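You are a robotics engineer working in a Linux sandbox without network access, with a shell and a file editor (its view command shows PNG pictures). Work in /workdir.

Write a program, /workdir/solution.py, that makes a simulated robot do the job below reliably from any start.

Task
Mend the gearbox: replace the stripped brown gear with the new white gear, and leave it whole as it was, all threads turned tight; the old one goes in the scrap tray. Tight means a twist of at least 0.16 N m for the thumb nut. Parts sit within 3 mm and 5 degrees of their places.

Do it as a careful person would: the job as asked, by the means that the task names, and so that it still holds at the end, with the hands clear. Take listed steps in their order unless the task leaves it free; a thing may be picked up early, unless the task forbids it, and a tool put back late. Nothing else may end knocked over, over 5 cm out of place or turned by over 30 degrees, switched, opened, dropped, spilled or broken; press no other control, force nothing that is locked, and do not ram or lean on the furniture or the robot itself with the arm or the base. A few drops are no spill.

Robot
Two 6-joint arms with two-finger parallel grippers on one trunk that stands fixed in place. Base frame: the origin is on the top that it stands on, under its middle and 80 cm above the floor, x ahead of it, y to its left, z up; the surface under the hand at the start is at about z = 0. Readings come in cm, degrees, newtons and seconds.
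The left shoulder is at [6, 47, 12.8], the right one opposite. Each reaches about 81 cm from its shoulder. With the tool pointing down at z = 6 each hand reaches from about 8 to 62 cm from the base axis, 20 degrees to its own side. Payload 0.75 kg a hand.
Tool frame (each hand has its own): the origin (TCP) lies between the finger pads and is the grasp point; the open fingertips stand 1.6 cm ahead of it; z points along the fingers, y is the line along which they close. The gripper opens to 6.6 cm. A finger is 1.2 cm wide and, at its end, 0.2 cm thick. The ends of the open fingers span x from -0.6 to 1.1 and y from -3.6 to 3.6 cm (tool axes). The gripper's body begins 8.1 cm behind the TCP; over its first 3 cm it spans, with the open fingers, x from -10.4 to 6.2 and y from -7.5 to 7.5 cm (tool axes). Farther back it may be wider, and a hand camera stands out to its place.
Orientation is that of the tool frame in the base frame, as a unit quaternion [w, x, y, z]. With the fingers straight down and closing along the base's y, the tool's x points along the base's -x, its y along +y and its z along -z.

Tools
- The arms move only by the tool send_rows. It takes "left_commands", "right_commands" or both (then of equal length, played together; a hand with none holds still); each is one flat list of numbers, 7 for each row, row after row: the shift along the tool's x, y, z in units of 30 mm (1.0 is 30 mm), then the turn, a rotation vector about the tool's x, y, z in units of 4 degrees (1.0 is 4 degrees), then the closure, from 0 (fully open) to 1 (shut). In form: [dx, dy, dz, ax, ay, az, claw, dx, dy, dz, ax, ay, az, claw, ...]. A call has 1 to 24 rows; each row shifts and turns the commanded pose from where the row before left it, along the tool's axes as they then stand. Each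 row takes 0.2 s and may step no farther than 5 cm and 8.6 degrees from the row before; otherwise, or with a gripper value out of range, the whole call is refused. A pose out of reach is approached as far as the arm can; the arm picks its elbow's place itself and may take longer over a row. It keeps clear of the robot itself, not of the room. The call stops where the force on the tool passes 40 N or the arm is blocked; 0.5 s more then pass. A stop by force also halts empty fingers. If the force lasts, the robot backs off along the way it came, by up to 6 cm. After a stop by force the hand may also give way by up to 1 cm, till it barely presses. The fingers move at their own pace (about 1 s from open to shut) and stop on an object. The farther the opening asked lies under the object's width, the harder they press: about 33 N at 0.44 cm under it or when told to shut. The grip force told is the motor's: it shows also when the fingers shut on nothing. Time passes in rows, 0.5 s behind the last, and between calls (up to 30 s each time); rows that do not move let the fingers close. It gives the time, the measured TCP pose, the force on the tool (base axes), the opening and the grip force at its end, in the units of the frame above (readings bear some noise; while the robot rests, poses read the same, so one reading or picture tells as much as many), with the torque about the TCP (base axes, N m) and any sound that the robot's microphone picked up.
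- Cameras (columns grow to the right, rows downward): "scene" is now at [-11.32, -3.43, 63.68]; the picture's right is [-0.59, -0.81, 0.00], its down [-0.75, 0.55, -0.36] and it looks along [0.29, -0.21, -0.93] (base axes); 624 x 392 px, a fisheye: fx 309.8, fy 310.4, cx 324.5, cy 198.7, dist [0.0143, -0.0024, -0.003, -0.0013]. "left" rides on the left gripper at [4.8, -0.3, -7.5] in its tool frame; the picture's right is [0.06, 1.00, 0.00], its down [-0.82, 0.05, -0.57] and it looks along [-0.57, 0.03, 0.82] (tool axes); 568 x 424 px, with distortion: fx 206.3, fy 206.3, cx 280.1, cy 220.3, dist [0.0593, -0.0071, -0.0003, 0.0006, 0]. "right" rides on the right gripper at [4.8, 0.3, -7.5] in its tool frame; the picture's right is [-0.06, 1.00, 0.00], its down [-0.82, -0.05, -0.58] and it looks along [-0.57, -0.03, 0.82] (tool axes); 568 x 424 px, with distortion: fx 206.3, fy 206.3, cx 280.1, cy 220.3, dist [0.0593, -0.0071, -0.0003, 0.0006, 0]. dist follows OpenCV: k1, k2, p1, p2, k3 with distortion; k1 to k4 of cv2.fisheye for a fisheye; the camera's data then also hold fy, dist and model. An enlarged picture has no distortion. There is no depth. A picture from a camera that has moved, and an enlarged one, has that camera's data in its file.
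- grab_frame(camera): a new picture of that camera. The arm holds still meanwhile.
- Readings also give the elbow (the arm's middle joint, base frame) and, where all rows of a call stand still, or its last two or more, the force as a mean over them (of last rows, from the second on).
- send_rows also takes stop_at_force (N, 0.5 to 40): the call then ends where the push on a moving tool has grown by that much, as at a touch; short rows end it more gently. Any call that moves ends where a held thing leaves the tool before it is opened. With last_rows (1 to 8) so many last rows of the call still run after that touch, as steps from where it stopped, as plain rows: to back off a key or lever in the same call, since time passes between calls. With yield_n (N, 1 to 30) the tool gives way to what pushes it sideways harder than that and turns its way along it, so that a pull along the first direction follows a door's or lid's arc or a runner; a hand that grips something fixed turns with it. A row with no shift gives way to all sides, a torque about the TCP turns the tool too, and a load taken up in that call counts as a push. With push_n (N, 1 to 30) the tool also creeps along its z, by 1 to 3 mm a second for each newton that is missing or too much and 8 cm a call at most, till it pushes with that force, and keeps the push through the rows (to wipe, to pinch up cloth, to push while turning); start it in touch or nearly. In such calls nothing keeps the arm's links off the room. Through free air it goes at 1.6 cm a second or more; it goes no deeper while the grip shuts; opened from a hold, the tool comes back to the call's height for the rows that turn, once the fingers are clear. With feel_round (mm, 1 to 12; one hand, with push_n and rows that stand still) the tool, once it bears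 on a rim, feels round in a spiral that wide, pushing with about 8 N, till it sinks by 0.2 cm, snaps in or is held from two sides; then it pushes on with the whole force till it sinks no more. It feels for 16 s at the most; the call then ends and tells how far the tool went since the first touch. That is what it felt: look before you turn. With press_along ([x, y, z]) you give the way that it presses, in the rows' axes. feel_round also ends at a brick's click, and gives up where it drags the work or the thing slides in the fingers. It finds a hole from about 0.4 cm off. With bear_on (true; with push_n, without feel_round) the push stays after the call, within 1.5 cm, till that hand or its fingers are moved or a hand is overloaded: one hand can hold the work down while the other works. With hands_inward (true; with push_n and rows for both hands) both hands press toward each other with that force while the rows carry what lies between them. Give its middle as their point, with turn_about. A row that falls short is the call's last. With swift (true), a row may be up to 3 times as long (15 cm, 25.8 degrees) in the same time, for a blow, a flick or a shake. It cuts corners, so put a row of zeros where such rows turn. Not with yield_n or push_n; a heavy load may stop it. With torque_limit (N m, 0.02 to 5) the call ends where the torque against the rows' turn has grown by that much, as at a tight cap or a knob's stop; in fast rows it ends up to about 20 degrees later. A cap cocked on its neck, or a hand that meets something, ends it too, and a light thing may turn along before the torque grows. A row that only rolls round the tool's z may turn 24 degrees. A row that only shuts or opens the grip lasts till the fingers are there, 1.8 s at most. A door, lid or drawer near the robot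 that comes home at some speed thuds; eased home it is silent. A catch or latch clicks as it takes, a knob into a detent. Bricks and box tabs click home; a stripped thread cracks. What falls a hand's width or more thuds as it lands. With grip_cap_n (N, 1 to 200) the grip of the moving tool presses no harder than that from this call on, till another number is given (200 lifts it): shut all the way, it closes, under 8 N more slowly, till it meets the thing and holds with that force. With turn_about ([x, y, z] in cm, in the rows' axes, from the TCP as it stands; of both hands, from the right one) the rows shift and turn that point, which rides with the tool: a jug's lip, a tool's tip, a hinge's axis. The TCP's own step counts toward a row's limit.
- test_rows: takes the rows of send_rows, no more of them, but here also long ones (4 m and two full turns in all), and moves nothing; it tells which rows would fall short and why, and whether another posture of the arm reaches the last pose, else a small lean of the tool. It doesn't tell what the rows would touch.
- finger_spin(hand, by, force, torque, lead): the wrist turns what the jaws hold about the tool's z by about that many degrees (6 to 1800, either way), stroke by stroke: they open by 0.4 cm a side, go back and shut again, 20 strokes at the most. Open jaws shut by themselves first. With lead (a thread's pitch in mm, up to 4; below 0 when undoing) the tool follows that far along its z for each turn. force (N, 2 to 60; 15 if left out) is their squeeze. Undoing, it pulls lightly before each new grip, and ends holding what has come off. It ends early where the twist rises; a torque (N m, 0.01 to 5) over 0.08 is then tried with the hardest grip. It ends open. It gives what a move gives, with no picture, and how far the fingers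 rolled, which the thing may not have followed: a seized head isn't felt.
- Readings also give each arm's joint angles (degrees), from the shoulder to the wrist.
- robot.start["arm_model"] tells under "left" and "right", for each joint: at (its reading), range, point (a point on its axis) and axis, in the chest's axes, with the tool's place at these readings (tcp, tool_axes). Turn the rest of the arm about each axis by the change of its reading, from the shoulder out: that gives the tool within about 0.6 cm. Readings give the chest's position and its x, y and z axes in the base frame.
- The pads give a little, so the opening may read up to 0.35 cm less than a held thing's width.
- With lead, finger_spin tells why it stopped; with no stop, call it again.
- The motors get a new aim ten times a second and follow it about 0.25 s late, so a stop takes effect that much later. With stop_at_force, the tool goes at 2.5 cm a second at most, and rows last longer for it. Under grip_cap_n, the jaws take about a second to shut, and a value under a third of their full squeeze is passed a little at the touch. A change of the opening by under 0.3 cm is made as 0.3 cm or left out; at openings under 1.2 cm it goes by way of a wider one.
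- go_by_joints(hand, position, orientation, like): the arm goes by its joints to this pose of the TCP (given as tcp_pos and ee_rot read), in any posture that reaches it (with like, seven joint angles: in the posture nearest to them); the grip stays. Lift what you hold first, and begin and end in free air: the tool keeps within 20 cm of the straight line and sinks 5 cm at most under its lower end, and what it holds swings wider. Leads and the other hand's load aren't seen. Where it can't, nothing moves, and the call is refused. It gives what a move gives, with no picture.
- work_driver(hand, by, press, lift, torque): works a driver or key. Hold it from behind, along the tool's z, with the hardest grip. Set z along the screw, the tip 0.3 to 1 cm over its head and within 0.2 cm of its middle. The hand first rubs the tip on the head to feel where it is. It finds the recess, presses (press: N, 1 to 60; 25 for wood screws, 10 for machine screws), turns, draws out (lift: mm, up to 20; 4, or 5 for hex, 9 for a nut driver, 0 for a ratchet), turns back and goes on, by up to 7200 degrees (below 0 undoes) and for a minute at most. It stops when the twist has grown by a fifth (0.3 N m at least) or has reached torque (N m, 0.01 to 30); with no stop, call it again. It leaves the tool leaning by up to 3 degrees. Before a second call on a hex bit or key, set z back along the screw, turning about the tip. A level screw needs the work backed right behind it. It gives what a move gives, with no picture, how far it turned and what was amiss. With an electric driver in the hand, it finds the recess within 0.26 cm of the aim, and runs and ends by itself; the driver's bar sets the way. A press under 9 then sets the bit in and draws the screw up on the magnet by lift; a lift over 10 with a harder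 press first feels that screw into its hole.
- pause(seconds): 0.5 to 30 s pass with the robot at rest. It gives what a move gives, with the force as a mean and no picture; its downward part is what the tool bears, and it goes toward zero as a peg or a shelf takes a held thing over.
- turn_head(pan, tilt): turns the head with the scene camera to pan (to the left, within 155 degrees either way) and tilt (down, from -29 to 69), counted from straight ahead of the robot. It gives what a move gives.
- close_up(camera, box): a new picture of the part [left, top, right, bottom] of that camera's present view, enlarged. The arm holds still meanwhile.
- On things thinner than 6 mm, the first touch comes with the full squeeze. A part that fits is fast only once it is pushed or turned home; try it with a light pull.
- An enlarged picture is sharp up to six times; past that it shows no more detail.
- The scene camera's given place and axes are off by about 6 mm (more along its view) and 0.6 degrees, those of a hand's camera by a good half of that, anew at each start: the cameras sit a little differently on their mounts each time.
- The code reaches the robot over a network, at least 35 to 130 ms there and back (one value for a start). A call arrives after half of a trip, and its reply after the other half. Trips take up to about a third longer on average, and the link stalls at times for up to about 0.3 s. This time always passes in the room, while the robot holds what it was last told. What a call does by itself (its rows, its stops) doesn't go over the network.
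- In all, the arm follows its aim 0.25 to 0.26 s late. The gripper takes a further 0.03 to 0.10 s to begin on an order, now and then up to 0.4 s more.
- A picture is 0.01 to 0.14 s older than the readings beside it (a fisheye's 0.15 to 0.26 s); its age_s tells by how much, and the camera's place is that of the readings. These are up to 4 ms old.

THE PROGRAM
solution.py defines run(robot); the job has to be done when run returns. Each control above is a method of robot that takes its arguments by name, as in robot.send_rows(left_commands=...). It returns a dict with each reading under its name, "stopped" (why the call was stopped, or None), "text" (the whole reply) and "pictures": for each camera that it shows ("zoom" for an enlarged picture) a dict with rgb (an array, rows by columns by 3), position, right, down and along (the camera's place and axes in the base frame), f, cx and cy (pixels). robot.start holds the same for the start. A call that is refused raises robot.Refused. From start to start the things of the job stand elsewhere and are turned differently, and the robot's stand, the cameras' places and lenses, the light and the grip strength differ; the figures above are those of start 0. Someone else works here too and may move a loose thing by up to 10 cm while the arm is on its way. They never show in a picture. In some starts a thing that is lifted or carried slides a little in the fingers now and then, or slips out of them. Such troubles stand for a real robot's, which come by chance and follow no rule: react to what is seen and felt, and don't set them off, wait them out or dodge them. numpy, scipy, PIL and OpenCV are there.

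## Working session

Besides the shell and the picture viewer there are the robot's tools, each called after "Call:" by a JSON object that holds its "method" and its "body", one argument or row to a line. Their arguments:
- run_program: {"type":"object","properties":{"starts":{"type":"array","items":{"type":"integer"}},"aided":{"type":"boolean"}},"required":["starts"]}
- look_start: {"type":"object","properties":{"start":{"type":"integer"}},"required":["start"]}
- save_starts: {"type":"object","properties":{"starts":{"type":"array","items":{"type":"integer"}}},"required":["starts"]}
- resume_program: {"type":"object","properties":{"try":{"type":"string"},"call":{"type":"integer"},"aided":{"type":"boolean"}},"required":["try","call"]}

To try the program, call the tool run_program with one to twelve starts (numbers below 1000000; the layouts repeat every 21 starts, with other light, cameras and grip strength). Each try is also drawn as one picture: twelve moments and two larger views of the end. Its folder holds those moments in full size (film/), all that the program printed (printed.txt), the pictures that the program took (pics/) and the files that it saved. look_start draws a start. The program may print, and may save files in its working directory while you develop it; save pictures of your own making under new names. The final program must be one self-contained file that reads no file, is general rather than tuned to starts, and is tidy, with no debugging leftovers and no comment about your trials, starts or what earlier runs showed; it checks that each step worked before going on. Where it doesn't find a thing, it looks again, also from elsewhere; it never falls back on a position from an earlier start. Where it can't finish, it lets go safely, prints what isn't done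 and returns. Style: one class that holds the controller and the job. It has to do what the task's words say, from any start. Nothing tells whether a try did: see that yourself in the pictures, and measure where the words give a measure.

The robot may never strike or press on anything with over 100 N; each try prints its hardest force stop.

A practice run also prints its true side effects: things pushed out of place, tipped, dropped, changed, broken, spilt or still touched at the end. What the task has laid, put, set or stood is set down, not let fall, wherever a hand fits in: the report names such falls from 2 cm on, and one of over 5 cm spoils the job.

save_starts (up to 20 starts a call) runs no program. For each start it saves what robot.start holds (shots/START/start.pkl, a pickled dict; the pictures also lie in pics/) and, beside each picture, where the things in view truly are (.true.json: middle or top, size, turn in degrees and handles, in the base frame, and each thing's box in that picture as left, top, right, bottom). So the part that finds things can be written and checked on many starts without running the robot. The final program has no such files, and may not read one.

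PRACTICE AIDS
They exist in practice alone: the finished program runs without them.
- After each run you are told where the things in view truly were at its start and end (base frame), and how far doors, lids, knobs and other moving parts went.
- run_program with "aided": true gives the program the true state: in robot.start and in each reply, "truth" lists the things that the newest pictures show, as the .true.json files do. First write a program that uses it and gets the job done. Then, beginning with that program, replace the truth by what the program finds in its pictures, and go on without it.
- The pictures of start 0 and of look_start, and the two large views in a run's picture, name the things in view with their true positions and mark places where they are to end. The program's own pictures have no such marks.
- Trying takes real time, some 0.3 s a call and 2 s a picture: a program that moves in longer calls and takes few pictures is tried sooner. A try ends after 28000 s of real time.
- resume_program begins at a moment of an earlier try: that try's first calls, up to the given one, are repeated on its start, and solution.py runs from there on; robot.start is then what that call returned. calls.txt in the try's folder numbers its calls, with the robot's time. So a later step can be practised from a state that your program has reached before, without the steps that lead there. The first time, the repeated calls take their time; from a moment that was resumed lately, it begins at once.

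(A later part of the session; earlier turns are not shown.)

Call:
{"method": "run_program", "body": {
  "starts": [234,235,236,237,238,239,240,241,242,243,244,245]
}}

```text
start 234: the program ran to its end; ended at 731 s after 526 calls; force stops 0; side effects: none; picture: runs/032_start234/film.png
truly, at the start (base frame, cm): gearbox base middle [18.6, 5.0, 3.4], turned -71.0 degrees; brass pinion middle [16.8, 10.1, 3.5], turned -71.0 degrees; white gear middle [6.3, 26.6, 1.2], turned 45.0 degrees; black output wheel middle [19.9, 1.4, 3.5], turned -71.0 degrees; bearing bar middle [18.6, 5.0, 5.3], turned -71.0 degrees; thumb nut middle [15.7, 13.3, 6.4], turned -71.0 degrees; thumb nut middle [21.5, -3.4, 6.4], turned -71.0 degrees; stripped brown gear middle [18.1, 6.5, 3.5], turned -63.0 degrees; scrap tray top [0.0, -16.0, 0.4], turned -90.0 degrees; usb stick middle [34.0, 25.0, 0.4], turned -94.0 degrees; usb stick middle [39.5, 24.5, 0.4], turned -85.0 degrees; bench scale tare button middle [33.9, -10.5, 1.9], slid to -0.0 (shut 0.0, open 0.2); usb stick middle [34.5, 14.5, 0.4], turned -87.0 degrees; usb stick middle [40.0, 15.0, 0.4], turned -96.0 degrees; usb stick middle [45.0, 25.0, 0.4], turned -102.0 degrees; dowel pin middle [36.4, 38.9, 2.9], turned -90.0 degrees
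truly, at the end (base frame, cm): gearbox base middle [18.6, 4.9, 3.4], turned -71.0 degrees; brass pinion middle [16.8, 10.1, 3.5], turned -71.0 degrees; white gear middle [18.0, 6.4, 3.5], turned 42.0 degrees; black output wheel middle [19.8, 1.4, 3.5], turned -71.0 degrees; bearing bar middle [18.5, 5.0, 5.3], turned -71.0 degrees; thumb nut middle [15.7, 13.2, 6.3], turned -132.0 degrees; thumb nut middle [21.5, -3.4, 6.3], turned -118.0 degrees; stripped brown gear middle [0.0, -16.2, 1.6], turned 0.0 degrees; scrap tray top [0.0, -16.0, 0.4], turned -90.0 degrees; spray bottle trigger middle [38.7, -44.1, 22.5], turned to -0.0 degrees (shut 0.0, open 20.0); dowel pin middle [36.4, 38.9, 2.9], turned -90.0 degrees; sponge middle [26.0, -47.0, 1.6]; spray bottle middle [40.0, -47.5, 13.5], turned -70.0 degrees; usb stick middle [34.0, 25.0, 0.4], turned -94.0 degrees; dowel pin middle [41.6, 38.9, 2.9], turned -90.0 degrees; pin stand middle [39.0, 41.5, 0.9], turned -90.0 degrees
truly, parts that move: bench scale tare button slides from 0 (shut) to 2 (open) mm: -0 at the start, -0 to -0 on the way, -0 at the end; spray bottle trigger turns from 0 (shut) to 20 (open) degrees: -0 at the start, -0 to -0 on the way, -0 at the end
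The gearbox is mended.

start 235: the program ran to its end; ended at 713 s after 512 calls; force stops 0; side effects: none; picture: runs/032_start235/film.png
truly, at the start (base frame, cm): gearbox base middle [22.5, -15.2, 3.4], turned -100.0 degrees; brass pinion middle [23.4, -9.9, 3.5], turned -100.0 degrees; white gear middle [21.1, 17.3, 1.2], turned -65.0 degrees; black output wheel middle [21.8, -19.0, 3.5], turned -100.0 degrees; bearing bar middle [22.5, -15.2, 5.3], turned -100.0 degrees; thumb nut middle [24.0, -6.6, 6.4], turned -100.0 degrees; thumb nut middle [20.9, -23.9, 6.4], turned -100.0 degrees; stripped brown gear middle [22.7, -13.6, 3.5], turned -93.0 degrees; scrap tray top [0.0, -21.0, 0.4], turned -90.0 degrees; spray bottle trigger middle [38.7, -49.1, 22.5], turned to -0.0 degrees (shut 0.0, open 20.0); dowel pin middle [41.6, 39.1, 2.9], turned -90.0 degrees; dowel pin middle [36.4, 39.1, 2.9], turned -90.0 degrees; dowel pin middle [41.6, 33.9, 2.9], turned -90.0 degrees; dowel pin middle [36.4, 33.9, 2.9], turned -90.0 degrees; pin stand middle [39.0, 36.5, 0.9], turned -90.0 degrees; steel parts dish middle [39.0, -29.0, 2.1], turned -90.0 degrees
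truly, at the end (base frame, cm): gearbox base middle [22.4, -15.2, 3.4], turned -100.0 degrees; brass pinion middle [23.4, -9.9, 3.5], turned -100.0 degrees; white gear middle [22.7, -13.7, 3.5], turned -93.0 degrees; black output wheel middle [21.7, -19.0, 3.5], turned -100.0 degrees; bearing bar middle [22.4, -15.3, 5.3], turned -100.0 degrees; thumb nut middle [24.0, -6.6, 6.3], turned -159.0 degrees; thumb nut middle [20.8, -23.9, 6.3], turned -129.0 degrees; stripped brown gear middle [0.1, -21.2, 1.6], turned -75.0 degrees; scrap tray top [0.0, -21.0, 0.4], turned -90.0 degrees; dowel pin middle [36.4, 33.9, 2.9], turned -90.0 degrees; dowel pin middle [36.4, 39.1, 2.9], turned -90.0 degrees; pin stand middle [39.0, 36.5, 0.9], turned -90.0 degrees; sponge middle [26.0, -52.0, 1.6]; dowel pin middle [41.6, 33.9, 2.9], turned -90.0 degrees; steel parts dish middle [39.0, -29.0, 2.1], turned -90.0 degrees; dowel pin middle [41.6, 39.1, 2.9], turned -90.0 degrees
truly, parts that move: spray bottle trigger turns from 0 (shut) to 20 (open) degrees: -0 at the start, -0 to -0 on the way, -0 at the end; bench scale tare button slides from 0 (shut) to 2 (open) mm: -0 at the start, -0 to -0 on the way, -0 at the end
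The gearbox is mended.

start 236: the program ran to its end; ended at 788 s after 544 calls; force stops 0; side effects: none; picture: runs/032_start236/film.png
truly, at the start (base frame, cm): gearbox base middle [21.3, 9.7, 3.4], turned -85.0 degrees; brass pinion middle [20.8, 15.1, 3.5], turned -85.0 degrees; white gear middle [1.0, 17.7, 1.2], turned -66.0 degrees; black output wheel middle [21.6, 5.9, 3.5], turned -85.0 degrees; bearing bar middle [21.3, 9.7, 5.3], turned -85.0 degrees; thumb nut middle [20.5, 18.4, 6.4], turned -85.0 degrees; thumb nut middle [22.1, 0.9, 6.4], turned -85.0 degrees; stripped brown gear middle [21.1, 11.3, 3.5], turned -77.0 degrees; scrap tray top [0.0, -21.0, 0.4], turned -90.0 degrees; usb stick middle [34.5, 9.5, 0.4], turned -87.0 degrees; bench scale tare button middle [33.9, -15.5, 1.9], slid to -0.0 (shut 0.0, open 0.2); usb stick middle [40.0, 10.0, 0.4], turned -96.0 degrees; bench scale middle [42.5, -10.0, 0.9], turned -90.0 degrees; dowel pin middle [36.4, 39.1, 2.9], turned -90.0 degrees; dowel pin middle [36.4, 33.9, 2.9], turned -90.0 degrees; dowel pin middle [41.6, 39.1, 2.9], turned -90.0 degrees
truly, at the end (base frame, cm): gearbox base middle [21.3, 9.7, 3.4], turned -85.0 degrees; brass pinion middle [20.8, 15.1, 3.5], turned -85.0 degrees; white gear middle [21.1, 11.3, 3.5], turned -47.0 degrees; black output wheel middle [21.6, 5.9, 3.5], turned -85.0 degrees; bearing bar middle [21.3, 9.7, 5.3], turned -85.0 degrees; thumb nut middle [20.5, 18.4, 6.3], turned -158.0 degrees; thumb nut middle [22.1, 0.9, 6.3], turned 169.0 degrees; stripped brown gear middle [0.0, -21.1, 1.6], turned -60.0 degrees; scrap tray top [0.0, -21.0, 0.4], turned -90.0 degrees; dowel pin middle [36.4, 33.9, 2.9], turned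 -90.0 degrees; dowel pin middle [36.4, 39.1, 2.9], turned -90.0 degrees; sponge middle [26.0, -52.0, 1.6]; steel parts dish middle [39.0, -29.0, 2.1], turned -90.0 degrees; pin stand middle [39.0, 36.5, 0.9], turned -90.0 degrees; dowel pin middle [41.6, 33.9, 2.9], turned -90.0 degrees; dowel pin middle [41.6, 39.1, 2.9], turned -90.0 degrees
truly, parts that move: bench scale tare button slides from 0 (shut) to 2 (open) mm: -0 at the start, -0 to -0 on the way, -0 at the end; spray bottle trigger turns from 0 (shut) to 20 (open) degrees: -0 at the start, -0 to -0 on the way, -0 at the end
The gearbox is mended.

start 237: the program ran to its end; ended at 703 s after 491 calls; force stops 0; side effects: none; picture: runs/032_start237/film.png
truly, at the start (base frame, cm): gearbox base middle [18.7, 8.8, 3.4], turned -99.0 degrees; brass pinion middle [19.6, 14.2, 3.5], turned -99.0 degrees; white gear middle [-0.1, 12.3, 1.2], turned 63.0 degrees; black output wheel middle [18.1, 5.1, 3.5], turned -99.0 degrees; bearing bar middle [18.7, 8.8, 5.3], turned -99.0 degrees; thumb nut middle [20.1, 17.5, 6.4], turned -99.0 degrees; thumb nut middle [17.3, 0.1, 6.4], turned -99.0 degrees; stripped brown gear middle [19.0, 10.4, 3.5], turned -92.0 degrees; scrap tray top [11.8, -16.7, 0.4], turned 168.0 degrees; bench scale middle [42.5, -10.0, 0.9], turned -90.0 degrees; bench scale tare button middle [33.9, -15.5, 1.9], slid to -0.0 (shut 0.0, open 0.2); usb stick middle [34.5, 9.5, 0.4], turned -87.0 degrees; usb stick middle [40.0, 10.0, 0.4], turned -96.0 degrees; dowel pin middle [36.4, 33.9, 2.9], turned -90.0 degrees; usb stick middle [45.5, 10.0, 0.4], turned -82.0 degrees; dowel pin middle [41.6, 33.9, 2.9], turned -90.0 degrees
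truly, at the end (base frame, cm): gearbox base middle [18.7, 8.8, 3.4], turned -99.0 degrees; brass pinion middle [19.6, 14.2, 3.5], turned -99.0 degrees; white gear middle [19.0, 10.4, 3.5], turned -152.0 degrees; black output wheel middle [18.1, 5.1, 3.5], turned -99.0 degrees; bearing bar middle [18.7, 8.8, 5.3], turned -99.0 degrees; thumb nut middle [20.1, 17.5, 6.3], turned 172.0 degrees; thumb nut middle [17.3, 0.1, 6.3], turned 175.0 degrees; stripped brown gear middle [11.9, -16.8, 1.6], turned -27.0 degrees; scrap tray top [11.8, -16.7, 0.4], turned 168.0 degrees; spray bottle trigger middle [38.7, -49.1, 22.5], turned to -0.0 degrees (shut 0.0, open 20.0); dowel pin middle [36.4, 33.9, 2.9], turned -90.0 degrees; dowel pin middle [36.4, 39.1, 2.9], turned -90.0 degrees; steel parts dish middle [39.0, -29.0, 2.1], turned -90.0 degrees; sponge middle [26.0, -52.0, 1.6]; pin stand middle [39.0, 36.5, 0.9], turned -90.0 degrees; dowel pin middle [41.6, 33.9, 2.9], turned -90.0 degrees
truly, parts that move: bench scale tare button slides from 0 (shut) to 2 (open) mm: -0 at the start, -0 to -0 on the way, -0 at the end; spray bottle trigger turns from 0 (shut) to 20 (open) degrees: -0 at the start, -0 to -0 on the way, -0 at the end
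The gearbox is mended.

start 238: the program ran to its end; ended at 724 s after 515 calls; force stops 0; side effects: none; picture: runs/032_start238/film.png
truly, at the start (base frame, cm): gearbox base middle [11.4, 11.0, 3.4], turned -91.0 degrees; white gear middle [1.5, 14.5, 1.2], turned 29.0 degrees; black output wheel middle [11.3, 7.2, 3.5], turned -91.0 degrees; bearing bar middle [11.4, 11.0, 5.3], turned -91.0 degrees; thumb nut middle [11.5, 19.8, 6.4], turned -91.0 degrees; thumb nut middle [11.2, 2.2, 6.4], turned -91.0 degrees; stripped brown gear middle [11.4, 12.6, 3.5], turned -84.0 degrees; scrap tray top [13.4, -20.2, 0.4], turned -105.0 degrees; spray bottle trigger middle [38.7, -49.1, 22.5], turned to -0.0 degrees (shut 0.0, open 20.0); spray bottle middle [40.0, -52.5, 13.5], turned -70.0 degrees; index table disc middle [61.5, -43.0, 7.3], turned to 0.0 degrees (shut 0.0, open 360.0); steel parts dish middle [39.0, -29.0, 2.1], turned -90.0 degrees; dowel pin middle [36.4, 39.1, 2.9], turned -90.0 degrees; sponge middle [26.0, -52.0, 1.6]; dowel pin middle [41.6, 39.1, 2.9], turned -90.0 degrees; dowel pin middle [36.4, 33.9, 2.9], turned -90.0 degrees
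truly, at the end (base frame, cm): gearbox base middle [11.4, 11.0, 3.4], turned -91.0 degrees; brass pinion middle [11.5, 16.4, 3.5], turned -91.0 degrees; white gear middle [11.4, 12.6, 3.5], turned 21.0 degrees; black output wheel middle [11.3, 7.2, 3.5], turned -91.0 degrees; bearing bar middle [11.3, 11.0, 5.3], turned -91.0 degrees; thumb nut middle [11.5, 19.8, 6.3], turned -165.0 degrees; thumb nut middle [11.2, 2.2, 6.3], turned 177.0 degrees; stripped brown gear middle [13.5, -19.9, 1.6], turned -60.0 degrees; scrap tray top [13.4, -20.2, 0.4], turned -105.0 degrees; dowel pin middle [36.4, 33.9, 2.9], turned -90.0 degrees; dowel pin middle [36.4, 39.1, 2.9], turned -90.0 degrees; sponge middle [26.0, -52.0, 1.6]; pin stand middle [39.0, 36.5, 0.9], turned -90.0 degrees; steel parts dish middle [39.0, -29.0, 2.1], turned -90.0 degrees; scrap tray middle [13.4, -20.2, 1.3], turned -105.0 degrees; dowel pin middle [41.6, 33.9, 2.9], turned -90.0 degrees
truly, parts that move: spray bottle trigger turns from 0 (shut) to 20 (open) degrees: -0 at the start, -0 to -0 on the way, -0 at the end; index table disc turns from 0 (shut) to 360 (open) degrees: 0 at the start, 0 to 0 on the way, 0 at the end; bench scale tare button slides from 0 (shut) to 2 (open) mm: -0 at the start, -0 to -0 on the way, -0 at the end
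The gearbox is mended.

start 239: the program ran to its end; ended at 762 s after 499 calls; force stops 0; side effects: none; picture: runs/032_start239/film.png
truly, at the start (base frame, cm): gearbox base middle [18.5, -22.7, 3.4], turned -54.0 degrees; white gear middle [10.2, 12.4, 1.2], turned 62.0 degrees; black output wheel middle [20.7, -25.7, 3.5], turned -54.0 degrees; bearing bar middle [18.5, -22.6, 5.3], turned -54.0 degrees; thumb nut middle [13.3, -15.5, 6.4], turned -54.0 degrees; thumb nut middle [23.6, -29.8, 6.4], turned -54.0 degrees; stripped brown gear middle [17.5, -21.3, 3.5], turned -46.0 degrees; scrap tray top [0.0, -21.0, 0.4], turned -90.0 degrees; spray bottle trigger middle [38.7, -49.1, 22.5], turned to -0.0 degrees (shut 0.0, open 20.0); dowel pin middle [41.6, 39.1, 2.9], turned -90.0 degrees; dowel pin middle [36.4, 39.1, 2.9], turned -90.0 degrees; dowel pin middle [41.6, 33.9, 2.9], turned -90.0 degrees; dowel pin middle [36.4, 33.9, 2.9], turned -90.0 degrees; pin stand middle [39.0, 36.5, 0.9], turned -90.0 degrees; spray bottle middle [40.0, -52.5, 13.5], turned -70.0 degrees; sponge middle [26.0, -52.0, 1.6]
truly, at the end (base frame, cm): gearbox base middle [18.4, -22.7, 3.4], turned -54.0 degrees; white gear middle [17.4, -21.4, 3.5], turned 103.0 degrees; black output wheel middle [20.6, -25.8, 3.5], turned -54.0 degrees; bearing bar middle [18.4, -22.8, 5.3], turned -54.0 degrees; thumb nut middle [13.3, -15.5, 6.3], turned -103.0 degrees; thumb nut middle [23.5, -29.9, 6.3], turned -69.0 degrees; stripped brown gear middle [-0.6, -21.3, 1.6], turned -75.0 degrees; scrap tray top [0.0, -21.0, 0.4], turned -90.0 degrees; dowel pin middle [36.4, 33.9, 2.9], turned -90.0 degrees; dowel pin middle [36.4, 39.1, 2.9],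 turned -90.0 degrees; pin stand middle [39.0, 36.5, 0.9], turned -90.0 degrees; dowel pin middle [41.6, 33.9, 2.9], turned -90.0 degrees; sponge middle [26.0, -52.0, 1.6]; dowel pin middle [41.6, 39.1, 2.9], turned -90.0 degrees; steel parts dish middle [39.0, -29.0, 2.1], turned -90.0 degrees; spray bottle middle [40.0, -52.5, 13.5], turned -70.0 degrees
truly, parts that move: spray bottle trigger turns from 0 (shut) to 20 (open) degrees: -0 at the start, -0 to -0 on the way, -0 at the end; bench scale tare button slides from 0 (shut) to 2 (open) mm: -0 at the start, -0 to -0 on the way, -0 at the end
The gearbox is mended.

start 240: the program ran to its end; ended at 765 s after 525 calls; force stops 0; side effects: none; picture: runs/032_start240/film.png
truly, at the start (base frame, cm): gearbox base middle [14.6, -23.6, 3.4], turned -83.0 degrees; brass pinion middle [13.9, -18.2, 3.5], turned -83.0 degrees; white gear middle [6.5, 13.9, 1.2], turned 80.0 degrees; black output wheel middle [15.0, -27.4, 3.5], turned -83.0 degrees; bearing bar middle [14.6, -23.6, 5.3], turned -83.0 degrees; thumb nut middle [13.5, -14.9, 6.4], turned -83.0 degrees; thumb nut middle [15.7, -32.3, 6.4], turned -83.0 degrees; stripped brown gear middle [14.4, -22.0, 3.5], turned -75.0 degrees; scrap tray top [0.0, -26.0, 0.4], turned -90.0 degrees; spray bottle trigger middle [38.7, -54.1, 22.5], turned to -0.0 degrees (shut 0.0, open 20.0); dowel pin middle [41.6, 34.1, 2.9], turned -90.0 degrees; dowel pin middle [36.4, 34.1, 2.9], turned -90.0 degrees; steel parts dish middle [39.0, -34.0, 2.1], turned -90.0 degrees; dowel pin middle [41.6, 28.9, 2.9], turned -90.0 degrees; dowel pin middle [36.4, 28.9, 2.9], turned -90.0 degrees; pin stand middle [39.0, 31.5, 0.9], turned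 -90.0 degrees
truly, at the end (base frame, cm): gearbox base middle [14.4, -23.7, 3.4], turned -84.0 degrees; brass pinion middle [13.8, -18.2, 3.5], turned -84.0 degrees; white gear middle [14.3, -22.1, 3.5], turned 104.0 degrees; black output wheel middle [14.9, -27.4, 3.5], turned -84.0 degrees; bearing bar middle [14.4, -23.7, 5.3], turned -84.0 degrees; thumb nut middle [13.5, -14.9, 6.3], turned -128.0 degrees; thumb nut middle [15.4, -32.4, 6.3], turned -115.0 degrees; stripped brown gear middle [0.0, -26.1, 1.6], turned -60.0 degrees; scrap tray top [0.0, -26.0, 0.4], turned -90.0 degrees; dowel pin middle [36.4, 34.1, 2.9], turned -90.0 degrees; dowel pin middle [36.4, 28.9, 2.9], turned -90.0 degrees; steel parts dish middle [39.0, -34.0, 2.1], turned -90.0 degrees; pin stand middle [39.0, 31.5, 0.9], turned -90.0 degrees; spray bottle trigger middle [38.7, -54.1, 22.5], turned to -0.0 degrees (shut 0.0, open 20.0); dowel pin middle [41.6, 34.1, 2.9], turned -90.0 degrees; dowel pin middle [41.6, 28.9, 2.9], turned -90.0 degrees
truly, parts that move: spray bottle trigger turns from 0 (shut) to 20 (open) degrees: -0 at the start, -0 to -0 on the way, -0 at the end; bench scale tare button slides from 0 (shut) to 2 (open) mm: -0 at the start, -0 to -0 on the way, -0 at the end
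Trouble: the bar slipped out of the fingers.
The gearbox is mended.

start 241: the program ran to its end; ended at 706 s after 470 calls; force stops 0; side effects: none; picture: runs/032_start241/film.png
truly, at the start (base frame, cm): gearbox base middle [18.1, -17.7, 3.4], turned -77.0 degrees; brass pinion middle [16.9, -12.4, 3.5], turned -77.0 degrees; white gear middle [22.9, 2.0, 1.2], turned -77.0 degrees; black output wheel middle [19.0, -21.4, 3.5], turned -77.0 degrees; bearing bar middle [18.1, -17.7, 5.3], turned -77.0 degrees; thumb nut middle [16.1, -9.1, 6.4], turned -77.0 degrees; thumb nut middle [20.2, -26.2, 6.4], turned -77.0 degrees; stripped brown gear middle [17.7, -16.1, 3.5], turned -69.0 degrees; scrap tray top [0.0, -26.0, 0.4], turned -90.0 degrees; spray bottle trigger middle [38.7, -54.1, 22.5], turned to -0.0 degrees (shut 0.0, open 20.0); spray bottle middle [40.0, -57.5, 13.5], turned -70.0 degrees; dowel pin middle [41.6, 34.1, 2.9], turned -90.0 degrees; dowel pin middle [36.4, 34.1, 2.9], turned -90.0 degrees; sponge middle [26.0, -57.0, 1.6]; steel parts dish middle [39.0, -34.0, 2.1], turned -90.0 degrees; pin stand middle [39.0, 31.5, 0.9], turned -90.0 degrees
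truly, at the end (base frame, cm): gearbox base middle [18.0, -17.7, 3.4], turned -77.0 degrees; brass pinion middle [16.8, -12.4, 3.5], turned -77.0 degrees; white gear middle [17.6, -16.2, 3.5], turned -39.0 degrees; black output wheel middle [18.9, -21.4, 3.5], turned -77.0 degrees; bearing bar middle [18.0, -17.8, 5.3], turned -77.0 degrees; thumb nut middle [16.0, -9.2, 6.3], turned -111.0 degrees; thumb nut middle [20.0, -26.3, 6.3], turned -76.0 degrees; stripped brown gear middle [0.1, -26.2, 1.6], turned -60.0 degrees; scrap tray top [0.0, -26.0, 0.4], turned -90.0 degrees; dowel pin middle [36.4, 34.1, 2.9], turned -90.0 degrees; dowel pin middle [36.4, 28.9, 2.9], turned -90.0 degrees; steel parts dish middle [39.0, -34.0, 2.1], turned -90.0 degrees; spray bottle trigger middle [38.7, -54.1, 22.5], turned to -0.0 degrees (shut 0.0, open 20.0); bench scale tare button middle [33.9, -20.5, 1.9], slid to -0.0 (shut 0.0, open 0.2); pin stand middle [39.0, 31.5, 0.9], turned -90.0 degrees; dowel pin middle [41.6, 34.1, 2.9], turned -90.0 degrees
truly, parts that move: spray bottle trigger turns from 0 (shut) to 20 (open) degrees: -0 at the start, -0 to -0 on the way, -0 at the end; index table disc turns from 0 (shut) to 360 (open) degrees: 0 at the start, 0 to 0 on the way, 0 at the end; bench scale tare button slides from 0 (shut) to 2 (open) mm: -0 at the start, -0 to -0 on the way, -0 at the end
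The gearbox is mended.

start 242: the program ran to its end; ended at 729 s after 517 calls; force stops 0; side effects: none; picture: runs/032_start242/film.png
truly, at the start (base frame, cm): gearbox base middle [16.1, -14.5, 3.4], turned -93.0 degrees; brass pinion middle [16.4, -9.1, 3.5], turned -93.0 degrees; white gear middle [8.0, 7.1, 1.2], turned -105.0 degrees; black output wheel middle [15.9, -18.3, 3.5], turned -93.0 degrees; bearing bar middle [16.1, -14.5, 5.3], turned -93.0 degrees; thumb nut middle [16.5, -5.7, 6.4], turned -93.0 degrees; thumb nut middle [15.7, -23.3, 6.4], turned -93.0 degrees; stripped brown gear middle [16.2, -12.9, 3.5], turned -85.0 degrees; scrap tray top [0.0, -21.0, 0.4], turned -90.0 degrees; spray bottle trigger middle [38.7, -49.1, 22.5], turned to -0.0 degrees (shut 0.0, open 20.0); dowel pin middle [41.6, 39.1, 2.9], turned -90.0 degrees; dowel pin middle [36.4, 39.1, 2.9], turned -90.0 degrees; dowel pin middle [41.6, 33.9, 2.9], turned -90.0 degrees; dowel pin middle [36.4, 33.9, 2.9], turned -90.0 degrees; pin stand middle [39.0, 36.5, 0.9], turned -90.0 degrees; steel parts dish middle [39.0, -29.0, 2.1], turned -90.0 degrees
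truly, at the end (base frame, cm): gearbox base middle [16.1, -14.5, 3.4], turned -93.0 degrees; brass pinion middle [16.3, -9.1, 3.5], turned -93.0 degrees; white gear middle [16.1, -12.9, 3.5], turned -86.0 degrees; black output wheel middle [15.9, -18.3, 3.5], turned -93.0 degrees; bearing bar middle [16.0, -14.6, 5.3], turned -93.0 degrees; thumb nut middle [16.5, -5.7, 6.3], turned 25.0 degrees; thumb nut middle [15.6, -23.3, 6.3], turned -137.0 degrees; stripped brown gear middle [-0.8, -21.3, 1.6], turned -72.0 degrees; scrap tray top [0.0, -21.0, 0.4], turned -90.0 degrees; dowel pin middle [36.4, 33.9, 2.9], turned -90.0 degrees; dowel pin middle [36.4, 39.1, 2.9], turned -90.0 degrees; pin stand middle [39.0, 36.5, 0.9], turned -90.0 degrees; sponge middle [26.0, -52.0, 1.6]; dowel pin middle [41.6, 33.9, 2.9], turned -90.0 degrees; steel parts dish middle [39.0, -29.0, 2.1], turned -90.0 degrees; dowel pin middle [41.6, 39.1, 2.9], turned -90.0 degrees
truly, parts that move: spray bottle trigger turns from 0 (shut) to 20 (open) degrees: -0 at the start, -0 to -0 on the way, -0 at the end; bench scale tare button slides from 0 (shut) to 2 (open) mm: -0 at the start, -0 to -0 on the way, -0 at the end
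The gearbox is mended.

start 243: the program ran to its end; ended at 734 s after 518 calls; force stops 0; side effects: none; picture: runs/032_start243/film.png
truly, at the start (base frame, cm): gearbox base middle [22.6, 21.2, 3.4], turned -98.0 degrees; brass pinion middle [23.3, 26.6, 3.5], turned -98.0 degrees; white gear middle [23.3, 1.8, 1.2], turned 152.0 degrees; black output wheel middle [22.1, 17.4, 3.5], turned -98.0 degrees; bearing bar middle [22.6, 21.2, 5.3], turned -98.0 degrees; thumb nut middle [23.8, 29.9, 6.4], turned -98.0 degrees; thumb nut middle [21.4, 12.5, 6.4], turned -98.0 degrees; stripped brown gear middle [22.8, 22.8, 3.5], turned -90.0 degrees; scrap tray top [15.1, -14.2, 0.4], turned 128.0 degrees; bench scale tare button middle [33.9, -10.5, 1.9], slid to -0.0 (shut 0.0, open 0.2); usb stick middle [34.5, 14.5, 0.4], turned -87.0 degrees; bench scale middle [42.5, -5.0, 0.9], turned -90.0 degrees; usb stick middle [40.0, 15.0, 0.4], turned -96.0 degrees; dowel pin middle [36.4, 38.9, 2.9], turned -90.0 degrees; dowel pin middle [36.4, 44.1, 2.9], turned -90.0 degrees; scrap tray middle [15.1, -14.2, 1.3], turned 128.0 degrees
truly, at the end (base frame, cm): gearbox base middle [22.2, 21.3, 3.4], turned -96.0 degrees; brass pinion middle [22.8, 26.7, 3.5], turned -96.0 degrees; white gear middle [22.4, 23.0, 3.5], turned 122.0 degrees; black output wheel middle [21.8, 17.5, 3.5], turned -96.0 degrees; bearing bar middle [22.2, 21.3, 5.3], turned -96.0 degrees; thumb nut middle [23.2, 30.1, 6.3], turned 129.0 degrees; thumb nut middle [21.3, 12.6, 6.3], turned -168.0 degrees; stripped brown gear middle [15.1, -14.4, 1.6], turned -67.0 degrees; scrap tray top [15.1, -14.2, 0.4], turned 128.0 degrees; spray bottle trigger middle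 [38.7, -44.1, 22.5], turned to -0.0 degrees (shut 0.0, open 20.0); dowel pin middle [36.4, 38.9, 2.9], turned -90.0 degrees; sponge middle [26.0, -47.0, 1.6]; spray bottle middle [40.0, -47.5, 13.5], turned -70.0 degrees; usb stick middle [34.0, 25.0, 0.4], turned -94.0 degrees; dowel pin middle [41.6, 38.9, 2.9], turned -90.0 degrees; pin stand middle [39.0, 41.5, 0.9], turned -90.0 degrees
truly, parts that move: bench scale tare button slides from 0 (shut) to 2 (open) mm: -0 at the start, -0 to -0 on the way, -0 at the end; spray bottle trigger turns from 0 (shut) to 20 (open) degrees: -0 at the start, -0 to -0 on the way, -0 at the end
Trouble: the fingers meet something at the brown gear.
The gearbox is mended.

start 244: the program ran to its end; ended at 722 s after 486 calls; force stops 0; side effects: none; picture: runs/032_start244/film.png
truly, at the start (base frame, cm): gearbox base middle [21.4, -17.2, 3.4], turned -101.0 degrees; brass pinion middle [22.4, -11.9, 3.5], turned -101.0 degrees; white gear middle [15.9, 0.4, 1.2], turned -164.0 degrees; black output wheel middle [20.6, -20.9, 3.5], turned -101.0 degrees; bearing bar middle [21.4, -17.2, 5.3], turned -101.0 degrees; thumb nut middle [23.1, -8.6, 6.4], turned -101.0 degrees; thumb nut middle [19.7, -25.8, 6.4], turned -101.0 degrees; stripped brown gear middle [21.7, -15.6, 3.5], turned -94.0 degrees; scrap tray top [5.9, -25.1, 0.4], turned -3.0 degrees; usb stick middle [34.5, -0.5, 0.4], turned -87.0 degrees; usb stick middle [34.0, 10.0, 0.4], turned -94.0 degrees; usb stick middle [40.0, 0.0, 0.4], turned -96.0 degrees; usb stick middle [39.5, 9.5, 0.4], turned -85.0 degrees; usb stick middle [45.5, 0.0, 0.4], turned -82.0 degrees; usb stick middle [45.0, 10.0, 0.4], turned -102.0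 degrees; dowel pin middle [36.4, 23.9, 2.9], turned -90.0 degrees
truly, at the end (base frame, cm): gearbox base middle [21.3, -17.2, 3.4], turned -101.0 degrees; brass pinion middle [22.4, -11.9, 3.5], turned -101.0 degrees; white gear middle [21.6, -15.6, 3.5], turned 176.0 degrees; black output wheel middle [20.5, -20.9, 3.5], turned -101.0 degrees; bearing bar middle [21.3, -17.2, 5.3], turned -101.0 degrees; thumb nut middle [23.0, -8.6, 6.3], turned -164.0 degrees; thumb nut middle [19.6, -25.8, 6.3], turned -144.0 degrees; stripped brown gear middle [5.9, -25.2, 1.6], turned -77.0 degrees; scrap tray top [5.9, -25.1, 0.4], turned -3.0 degrees; dowel pin middle [36.4, 29.1, 2.9], turned -90.0 degrees; bench scale tare button middle [33.9, -25.5, 1.9], slid to -0.0 (shut 0.0, open 0.2); dowel pin middle [36.4, 23.9, 2.9], turned -90.0 degrees; steel parts dish middle [39.0, -39.0, 2.1], turned -90.0 degrees; dowel pin middle [41.6, 29.1, 2.9], turned -90.0 degrees; pin stand middle [39.0, 26.5, 0.9], turned -90.0 degrees; dowel pin middle [41.6, 23.9, 2.9], turned -90.0 degrees
truly, parts that move: spray bottle trigger turns from 0 (shut) to 20 (open) degrees: -0 at the start, -0 to -0 on the way, -0 at the end; bench scale tare button slides from 0 (shut) to 2 (open) mm: -0 at the start, -0 to -0 on the way, -0 at the end
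The gearbox is mended.

start 245: the program ran to its end; ended at 726 s after 509 calls; force stops 0; side effects: none; picture: runs/032_start245/film.png
truly, at the start (base frame, cm): gearbox base middle [17.9, -5.7, 3.4], turned -151.0 degrees; white gear middle [8.2, 20.1, 1.2], turned -33.0 degrees; black output wheel middle [14.6, -7.5, 3.5], turned -151.0 degrees; bearing bar middle [17.9, -5.7, 5.3], turned -151.0 degrees; thumb nut middle [25.6, -1.4, 6.4], turned -151.0 degrees; thumb nut middle [10.2, -10.0, 6.4], turned -151.0 degrees; stripped brown gear middle [19.3, -4.9, 3.5], turned -143.0 degrees; scrap tray top [0.0, -21.0, 0.4], turned -90.0 degrees; spray bottle trigger middle [38.7, -49.1, 22.5], turned to -0.0 degrees (shut 0.0, open 20.0); usb stick middle [34.5, 9.5, 0.4], turned -87.0 degrees; usb stick middle [40.0, 10.0, 0.4], turned -96.0 degrees; usb stick middle [45.5, 10.0, 0.4], turned -82.0 degrees; bench scale middle [42.5, -10.0, 0.9], turned -90.0 degrees; usb stick middle [34.0, 20.0, 0.4], turned -94.0 degrees; usb stick middle [39.5, 19.5, 0.4], turned -85.0 degrees; bench scale tare button middle [33.9, -15.5, 1.9], slid to -0.0 (shut 0.0, open 0.2)
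truly, at the end (base frame, cm): gearbox base middle [17.9, -5.7, 3.4], turned -151.0 degrees; brass pinion middle [22.6, -3.1, 3.5], turned -151.0 degrees; white gear middle [19.3, -4.9, 3.5], turned -98.0 degrees; black output wheel middle [14.6, -7.6, 3.5], turned -151.0 degrees; bearing bar middle [17.9, -5.7, 5.3], turned -151.0 degrees; thumb nut middle [25.6, -1.4, 6.3], turned 91.0 degrees; thumb nut middle [10.2, -10.0, 6.3], turned 107.0 degrees; stripped brown gear middle [-0.4, -21.2, 1.6], turned -75.0 degrees; scrap tray top [0.0, -21.0, 0.4], turned -90.0 degrees; dowel pin middle [36.4, 33.9, 2.9], turned -90.0 degrees; dowel pin middle [36.4, 39.1, 2.9], turned -90.0 degrees; sponge middle [26.0, -52.0, 1.6]; pin stand middle [39.0, 36.5, 0.9], turned -90.0 degrees; dowel pin middle [41.6, 33.9, 2.9], turned -90.0 degrees; steel parts dish middle [39.0, -29.0, 2.1], turned -90.0 degrees; dowel pin middle [41.6, 39.1, 2.9], turned -90.0 degrees
truly, parts that move: spray bottle trigger turns from 0 (shut) to 20 (open) degrees: -0 at the start, -0 to -0 on the way, -0 at the end; bench scale tare button slides from 0 (shut) to 2 (open) mm: -0 at the start, -0 to -0 on the way, -0 at the end
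The gearbox is mended.
```

```bash
cd /workdir && cmp solution.py final_v5.py && echo same && wc -l solution.py && ls runs | tail -20 && cat runs/032_start243/printed.txt && echo ---- && cat runs/032_start240/printed.txt && echo ---- && cat runs/032_start242/printed.txt
```

```text
same
1205 solution.py
029_start228
029_start229
029_start230
029_start231
029_start232
029_start233
030_start108
031_start108
032_start234
032_start235
032_start236
032_start237
032_start238
032_start239
032_start240
032_start241
032_start242
032_start243
032_start244
032_start245
Trouble: the fingers meet something at the brown gear.
The gearbox is mended.
----
Trouble: the bar slipped out of the fingers.
The gearbox is mended.
----
The gearbox is mended.
```

View /workdir/runs/032_start243/film.png

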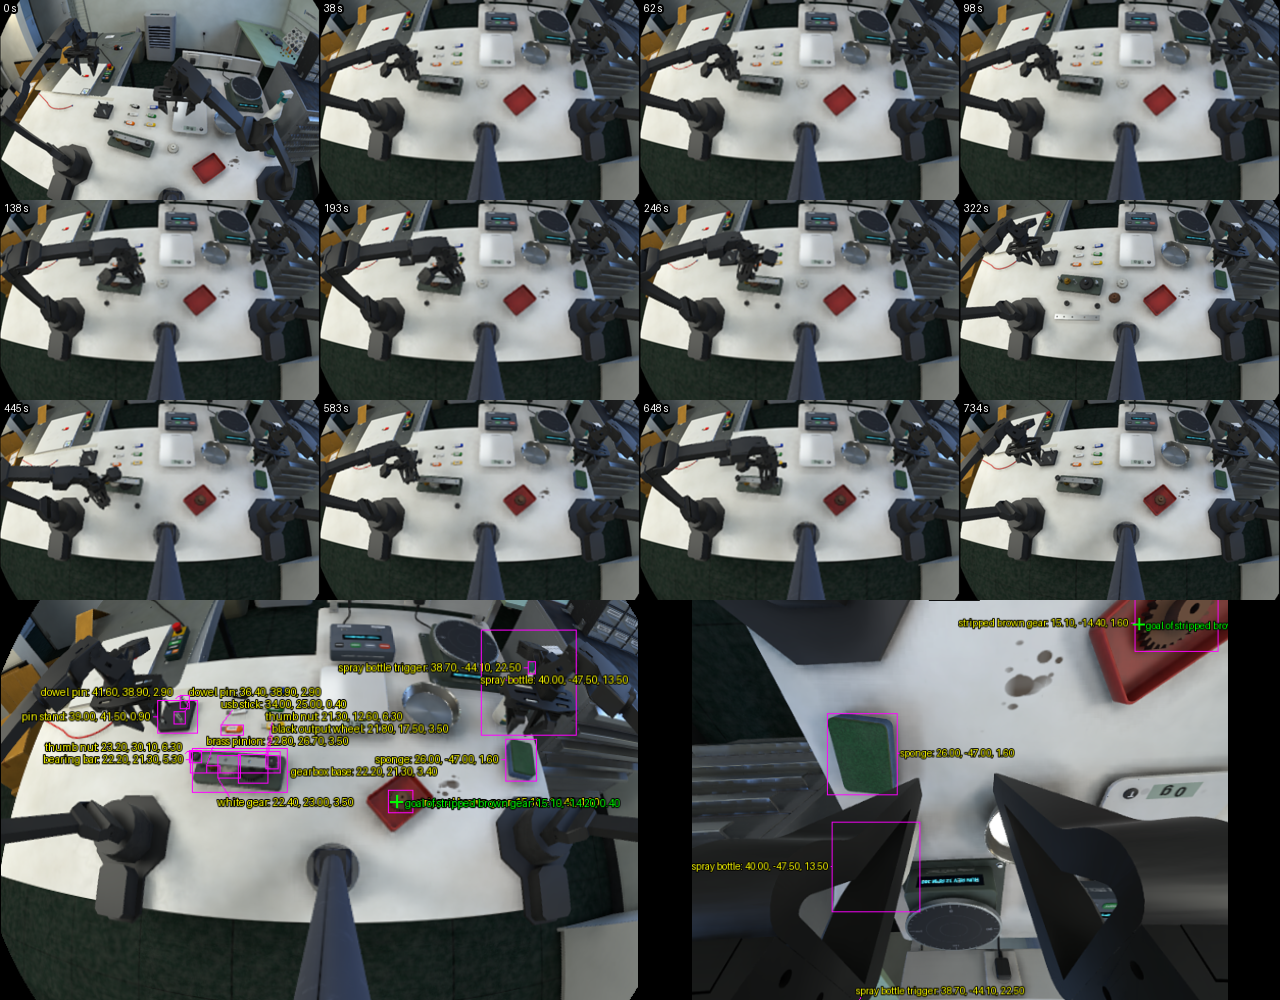

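```bash
cd /workdir && ls runs/032_start242 runs/032_start242/* | head -60 && wc -l runs/032_start242/calls.txt && tail -80 runs/032_start242/calls.txt | cut -c1-260
```

```text
runs/032_start242/calls.txt
runs/032_start242/film.png
runs/032_start242/printed.txt
runs/032_start242/solution.py

runs/032_start242:
calls.txt
film
film.png
pics
printed.txt
solution.py

runs/032_start242/film:
00_0s.png
01_23s.png
02_64s.png
03_87s.png
04_132s.png
05_166s.png
06_235s.png
07_293s.png
08_402s.png
09_501s.png
10_654s.png
11_729s.png

runs/032_start242/pics:
000_left.json
000_left.png
000_right.json
000_right.png
000_scene.json
000_scene.png
006_scene.json
006_scene.png
007_zoom.json
007_zoom.png
008_zoom.json
008_zoom.png
013_right.json
013_right.png
014_zoom.json
014_zoom.png
019_right.json
019_right.png
022_right.json
022_right.png
027_right.json
027_right.png
039_right.json
039_right.png
051_right.json
051_right.png
063_right.json
063_right.png
074_right.json
074_right.png
084_right.json
084_right.png
517 runs/032_start242/calls.txt
438 602.2 s send_rows
439 606.0 s send_rows
440 606.0 s grab_frame
441 606.9 s send_rows
442 607.7 s send_rows
443 608.5 s send_rows
444 609.4 s send_rows
445 614.4 s send_rows
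446 615.4 s send_rows
447 616.2 s send_rows
448 616.9 s send_rows
449 620.8 s send_rows
450 620.8 s grab_frame
451 621.9 s send_rows
452 622.6 s send_rows
453 623.6 s send_rows
454 624.6 s send_rows
455 625.7 s send_rows
456 632.3 s send_rows
457 633.3 s send_rows
458 634.1 s send_rows
459 637.9 s send_rows
460 637.9 s grab_frame
461 638.8 s send_rows
462 639.6 s send_rows
463 640.8 s send_rows
464 645.8 s send_rows
465 646.7 s send_rows
466 647.5 s send_rows
467 648.3 s send_rows
468 652.1 s send_rows
469 652.2 s grab_frame
470 653.0 s send_rows
471 653.8 s send_rows
472 654.8 s send_rows
473 660.6 s send_rows
474 661.5 s send_rows
475 662.5 s send_rows
476 666.3 s send_rows
477 666.4 s grab_frame
478 667.5 s send_rows
479 668.3 s send_rows
480 669.2 s send_rows
481 670.0 s send_rows
482 671.1 s send_rows
483 677.0 s send_rows
484 678.3 s send_rows
485 679.1 s send_rows
486 679.9 s send_rows
487 683.7 s send_rows
488 683.7 s grab_frame
489 684.8 s send_rows
490 685.8 s send_rows
491 687.0 s send_rows
492 696.1 s send_rows
493 699.3 s send_rows
494 700.2 s send_rows
495 701.2 s send_rows
496 702.0 s send_rows
497 704.8 s send_rows
498 704.8 s grab_frame
499 705.9 s send_rows
500 706.9 s send_rows
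501 708.0 s send_rows
502 709.0 s send_rows
503 709.8 s send_rows
504 710.6 s send_rows
505 711.3 s send_rows
506 712.1 s send_rows
507 712.9 s send_rows
508 713.6 s send_rows
509 714.4 s send_rows
510 715.2 s send_rows
511 717.0 s send_rows
512 718.2 s send_rows
513 718.9 s send_rows
514 719.7 s send_rows
515 720.7 s send_rows
516 726.1 s send_rows
517 728.5 s send_rows
```

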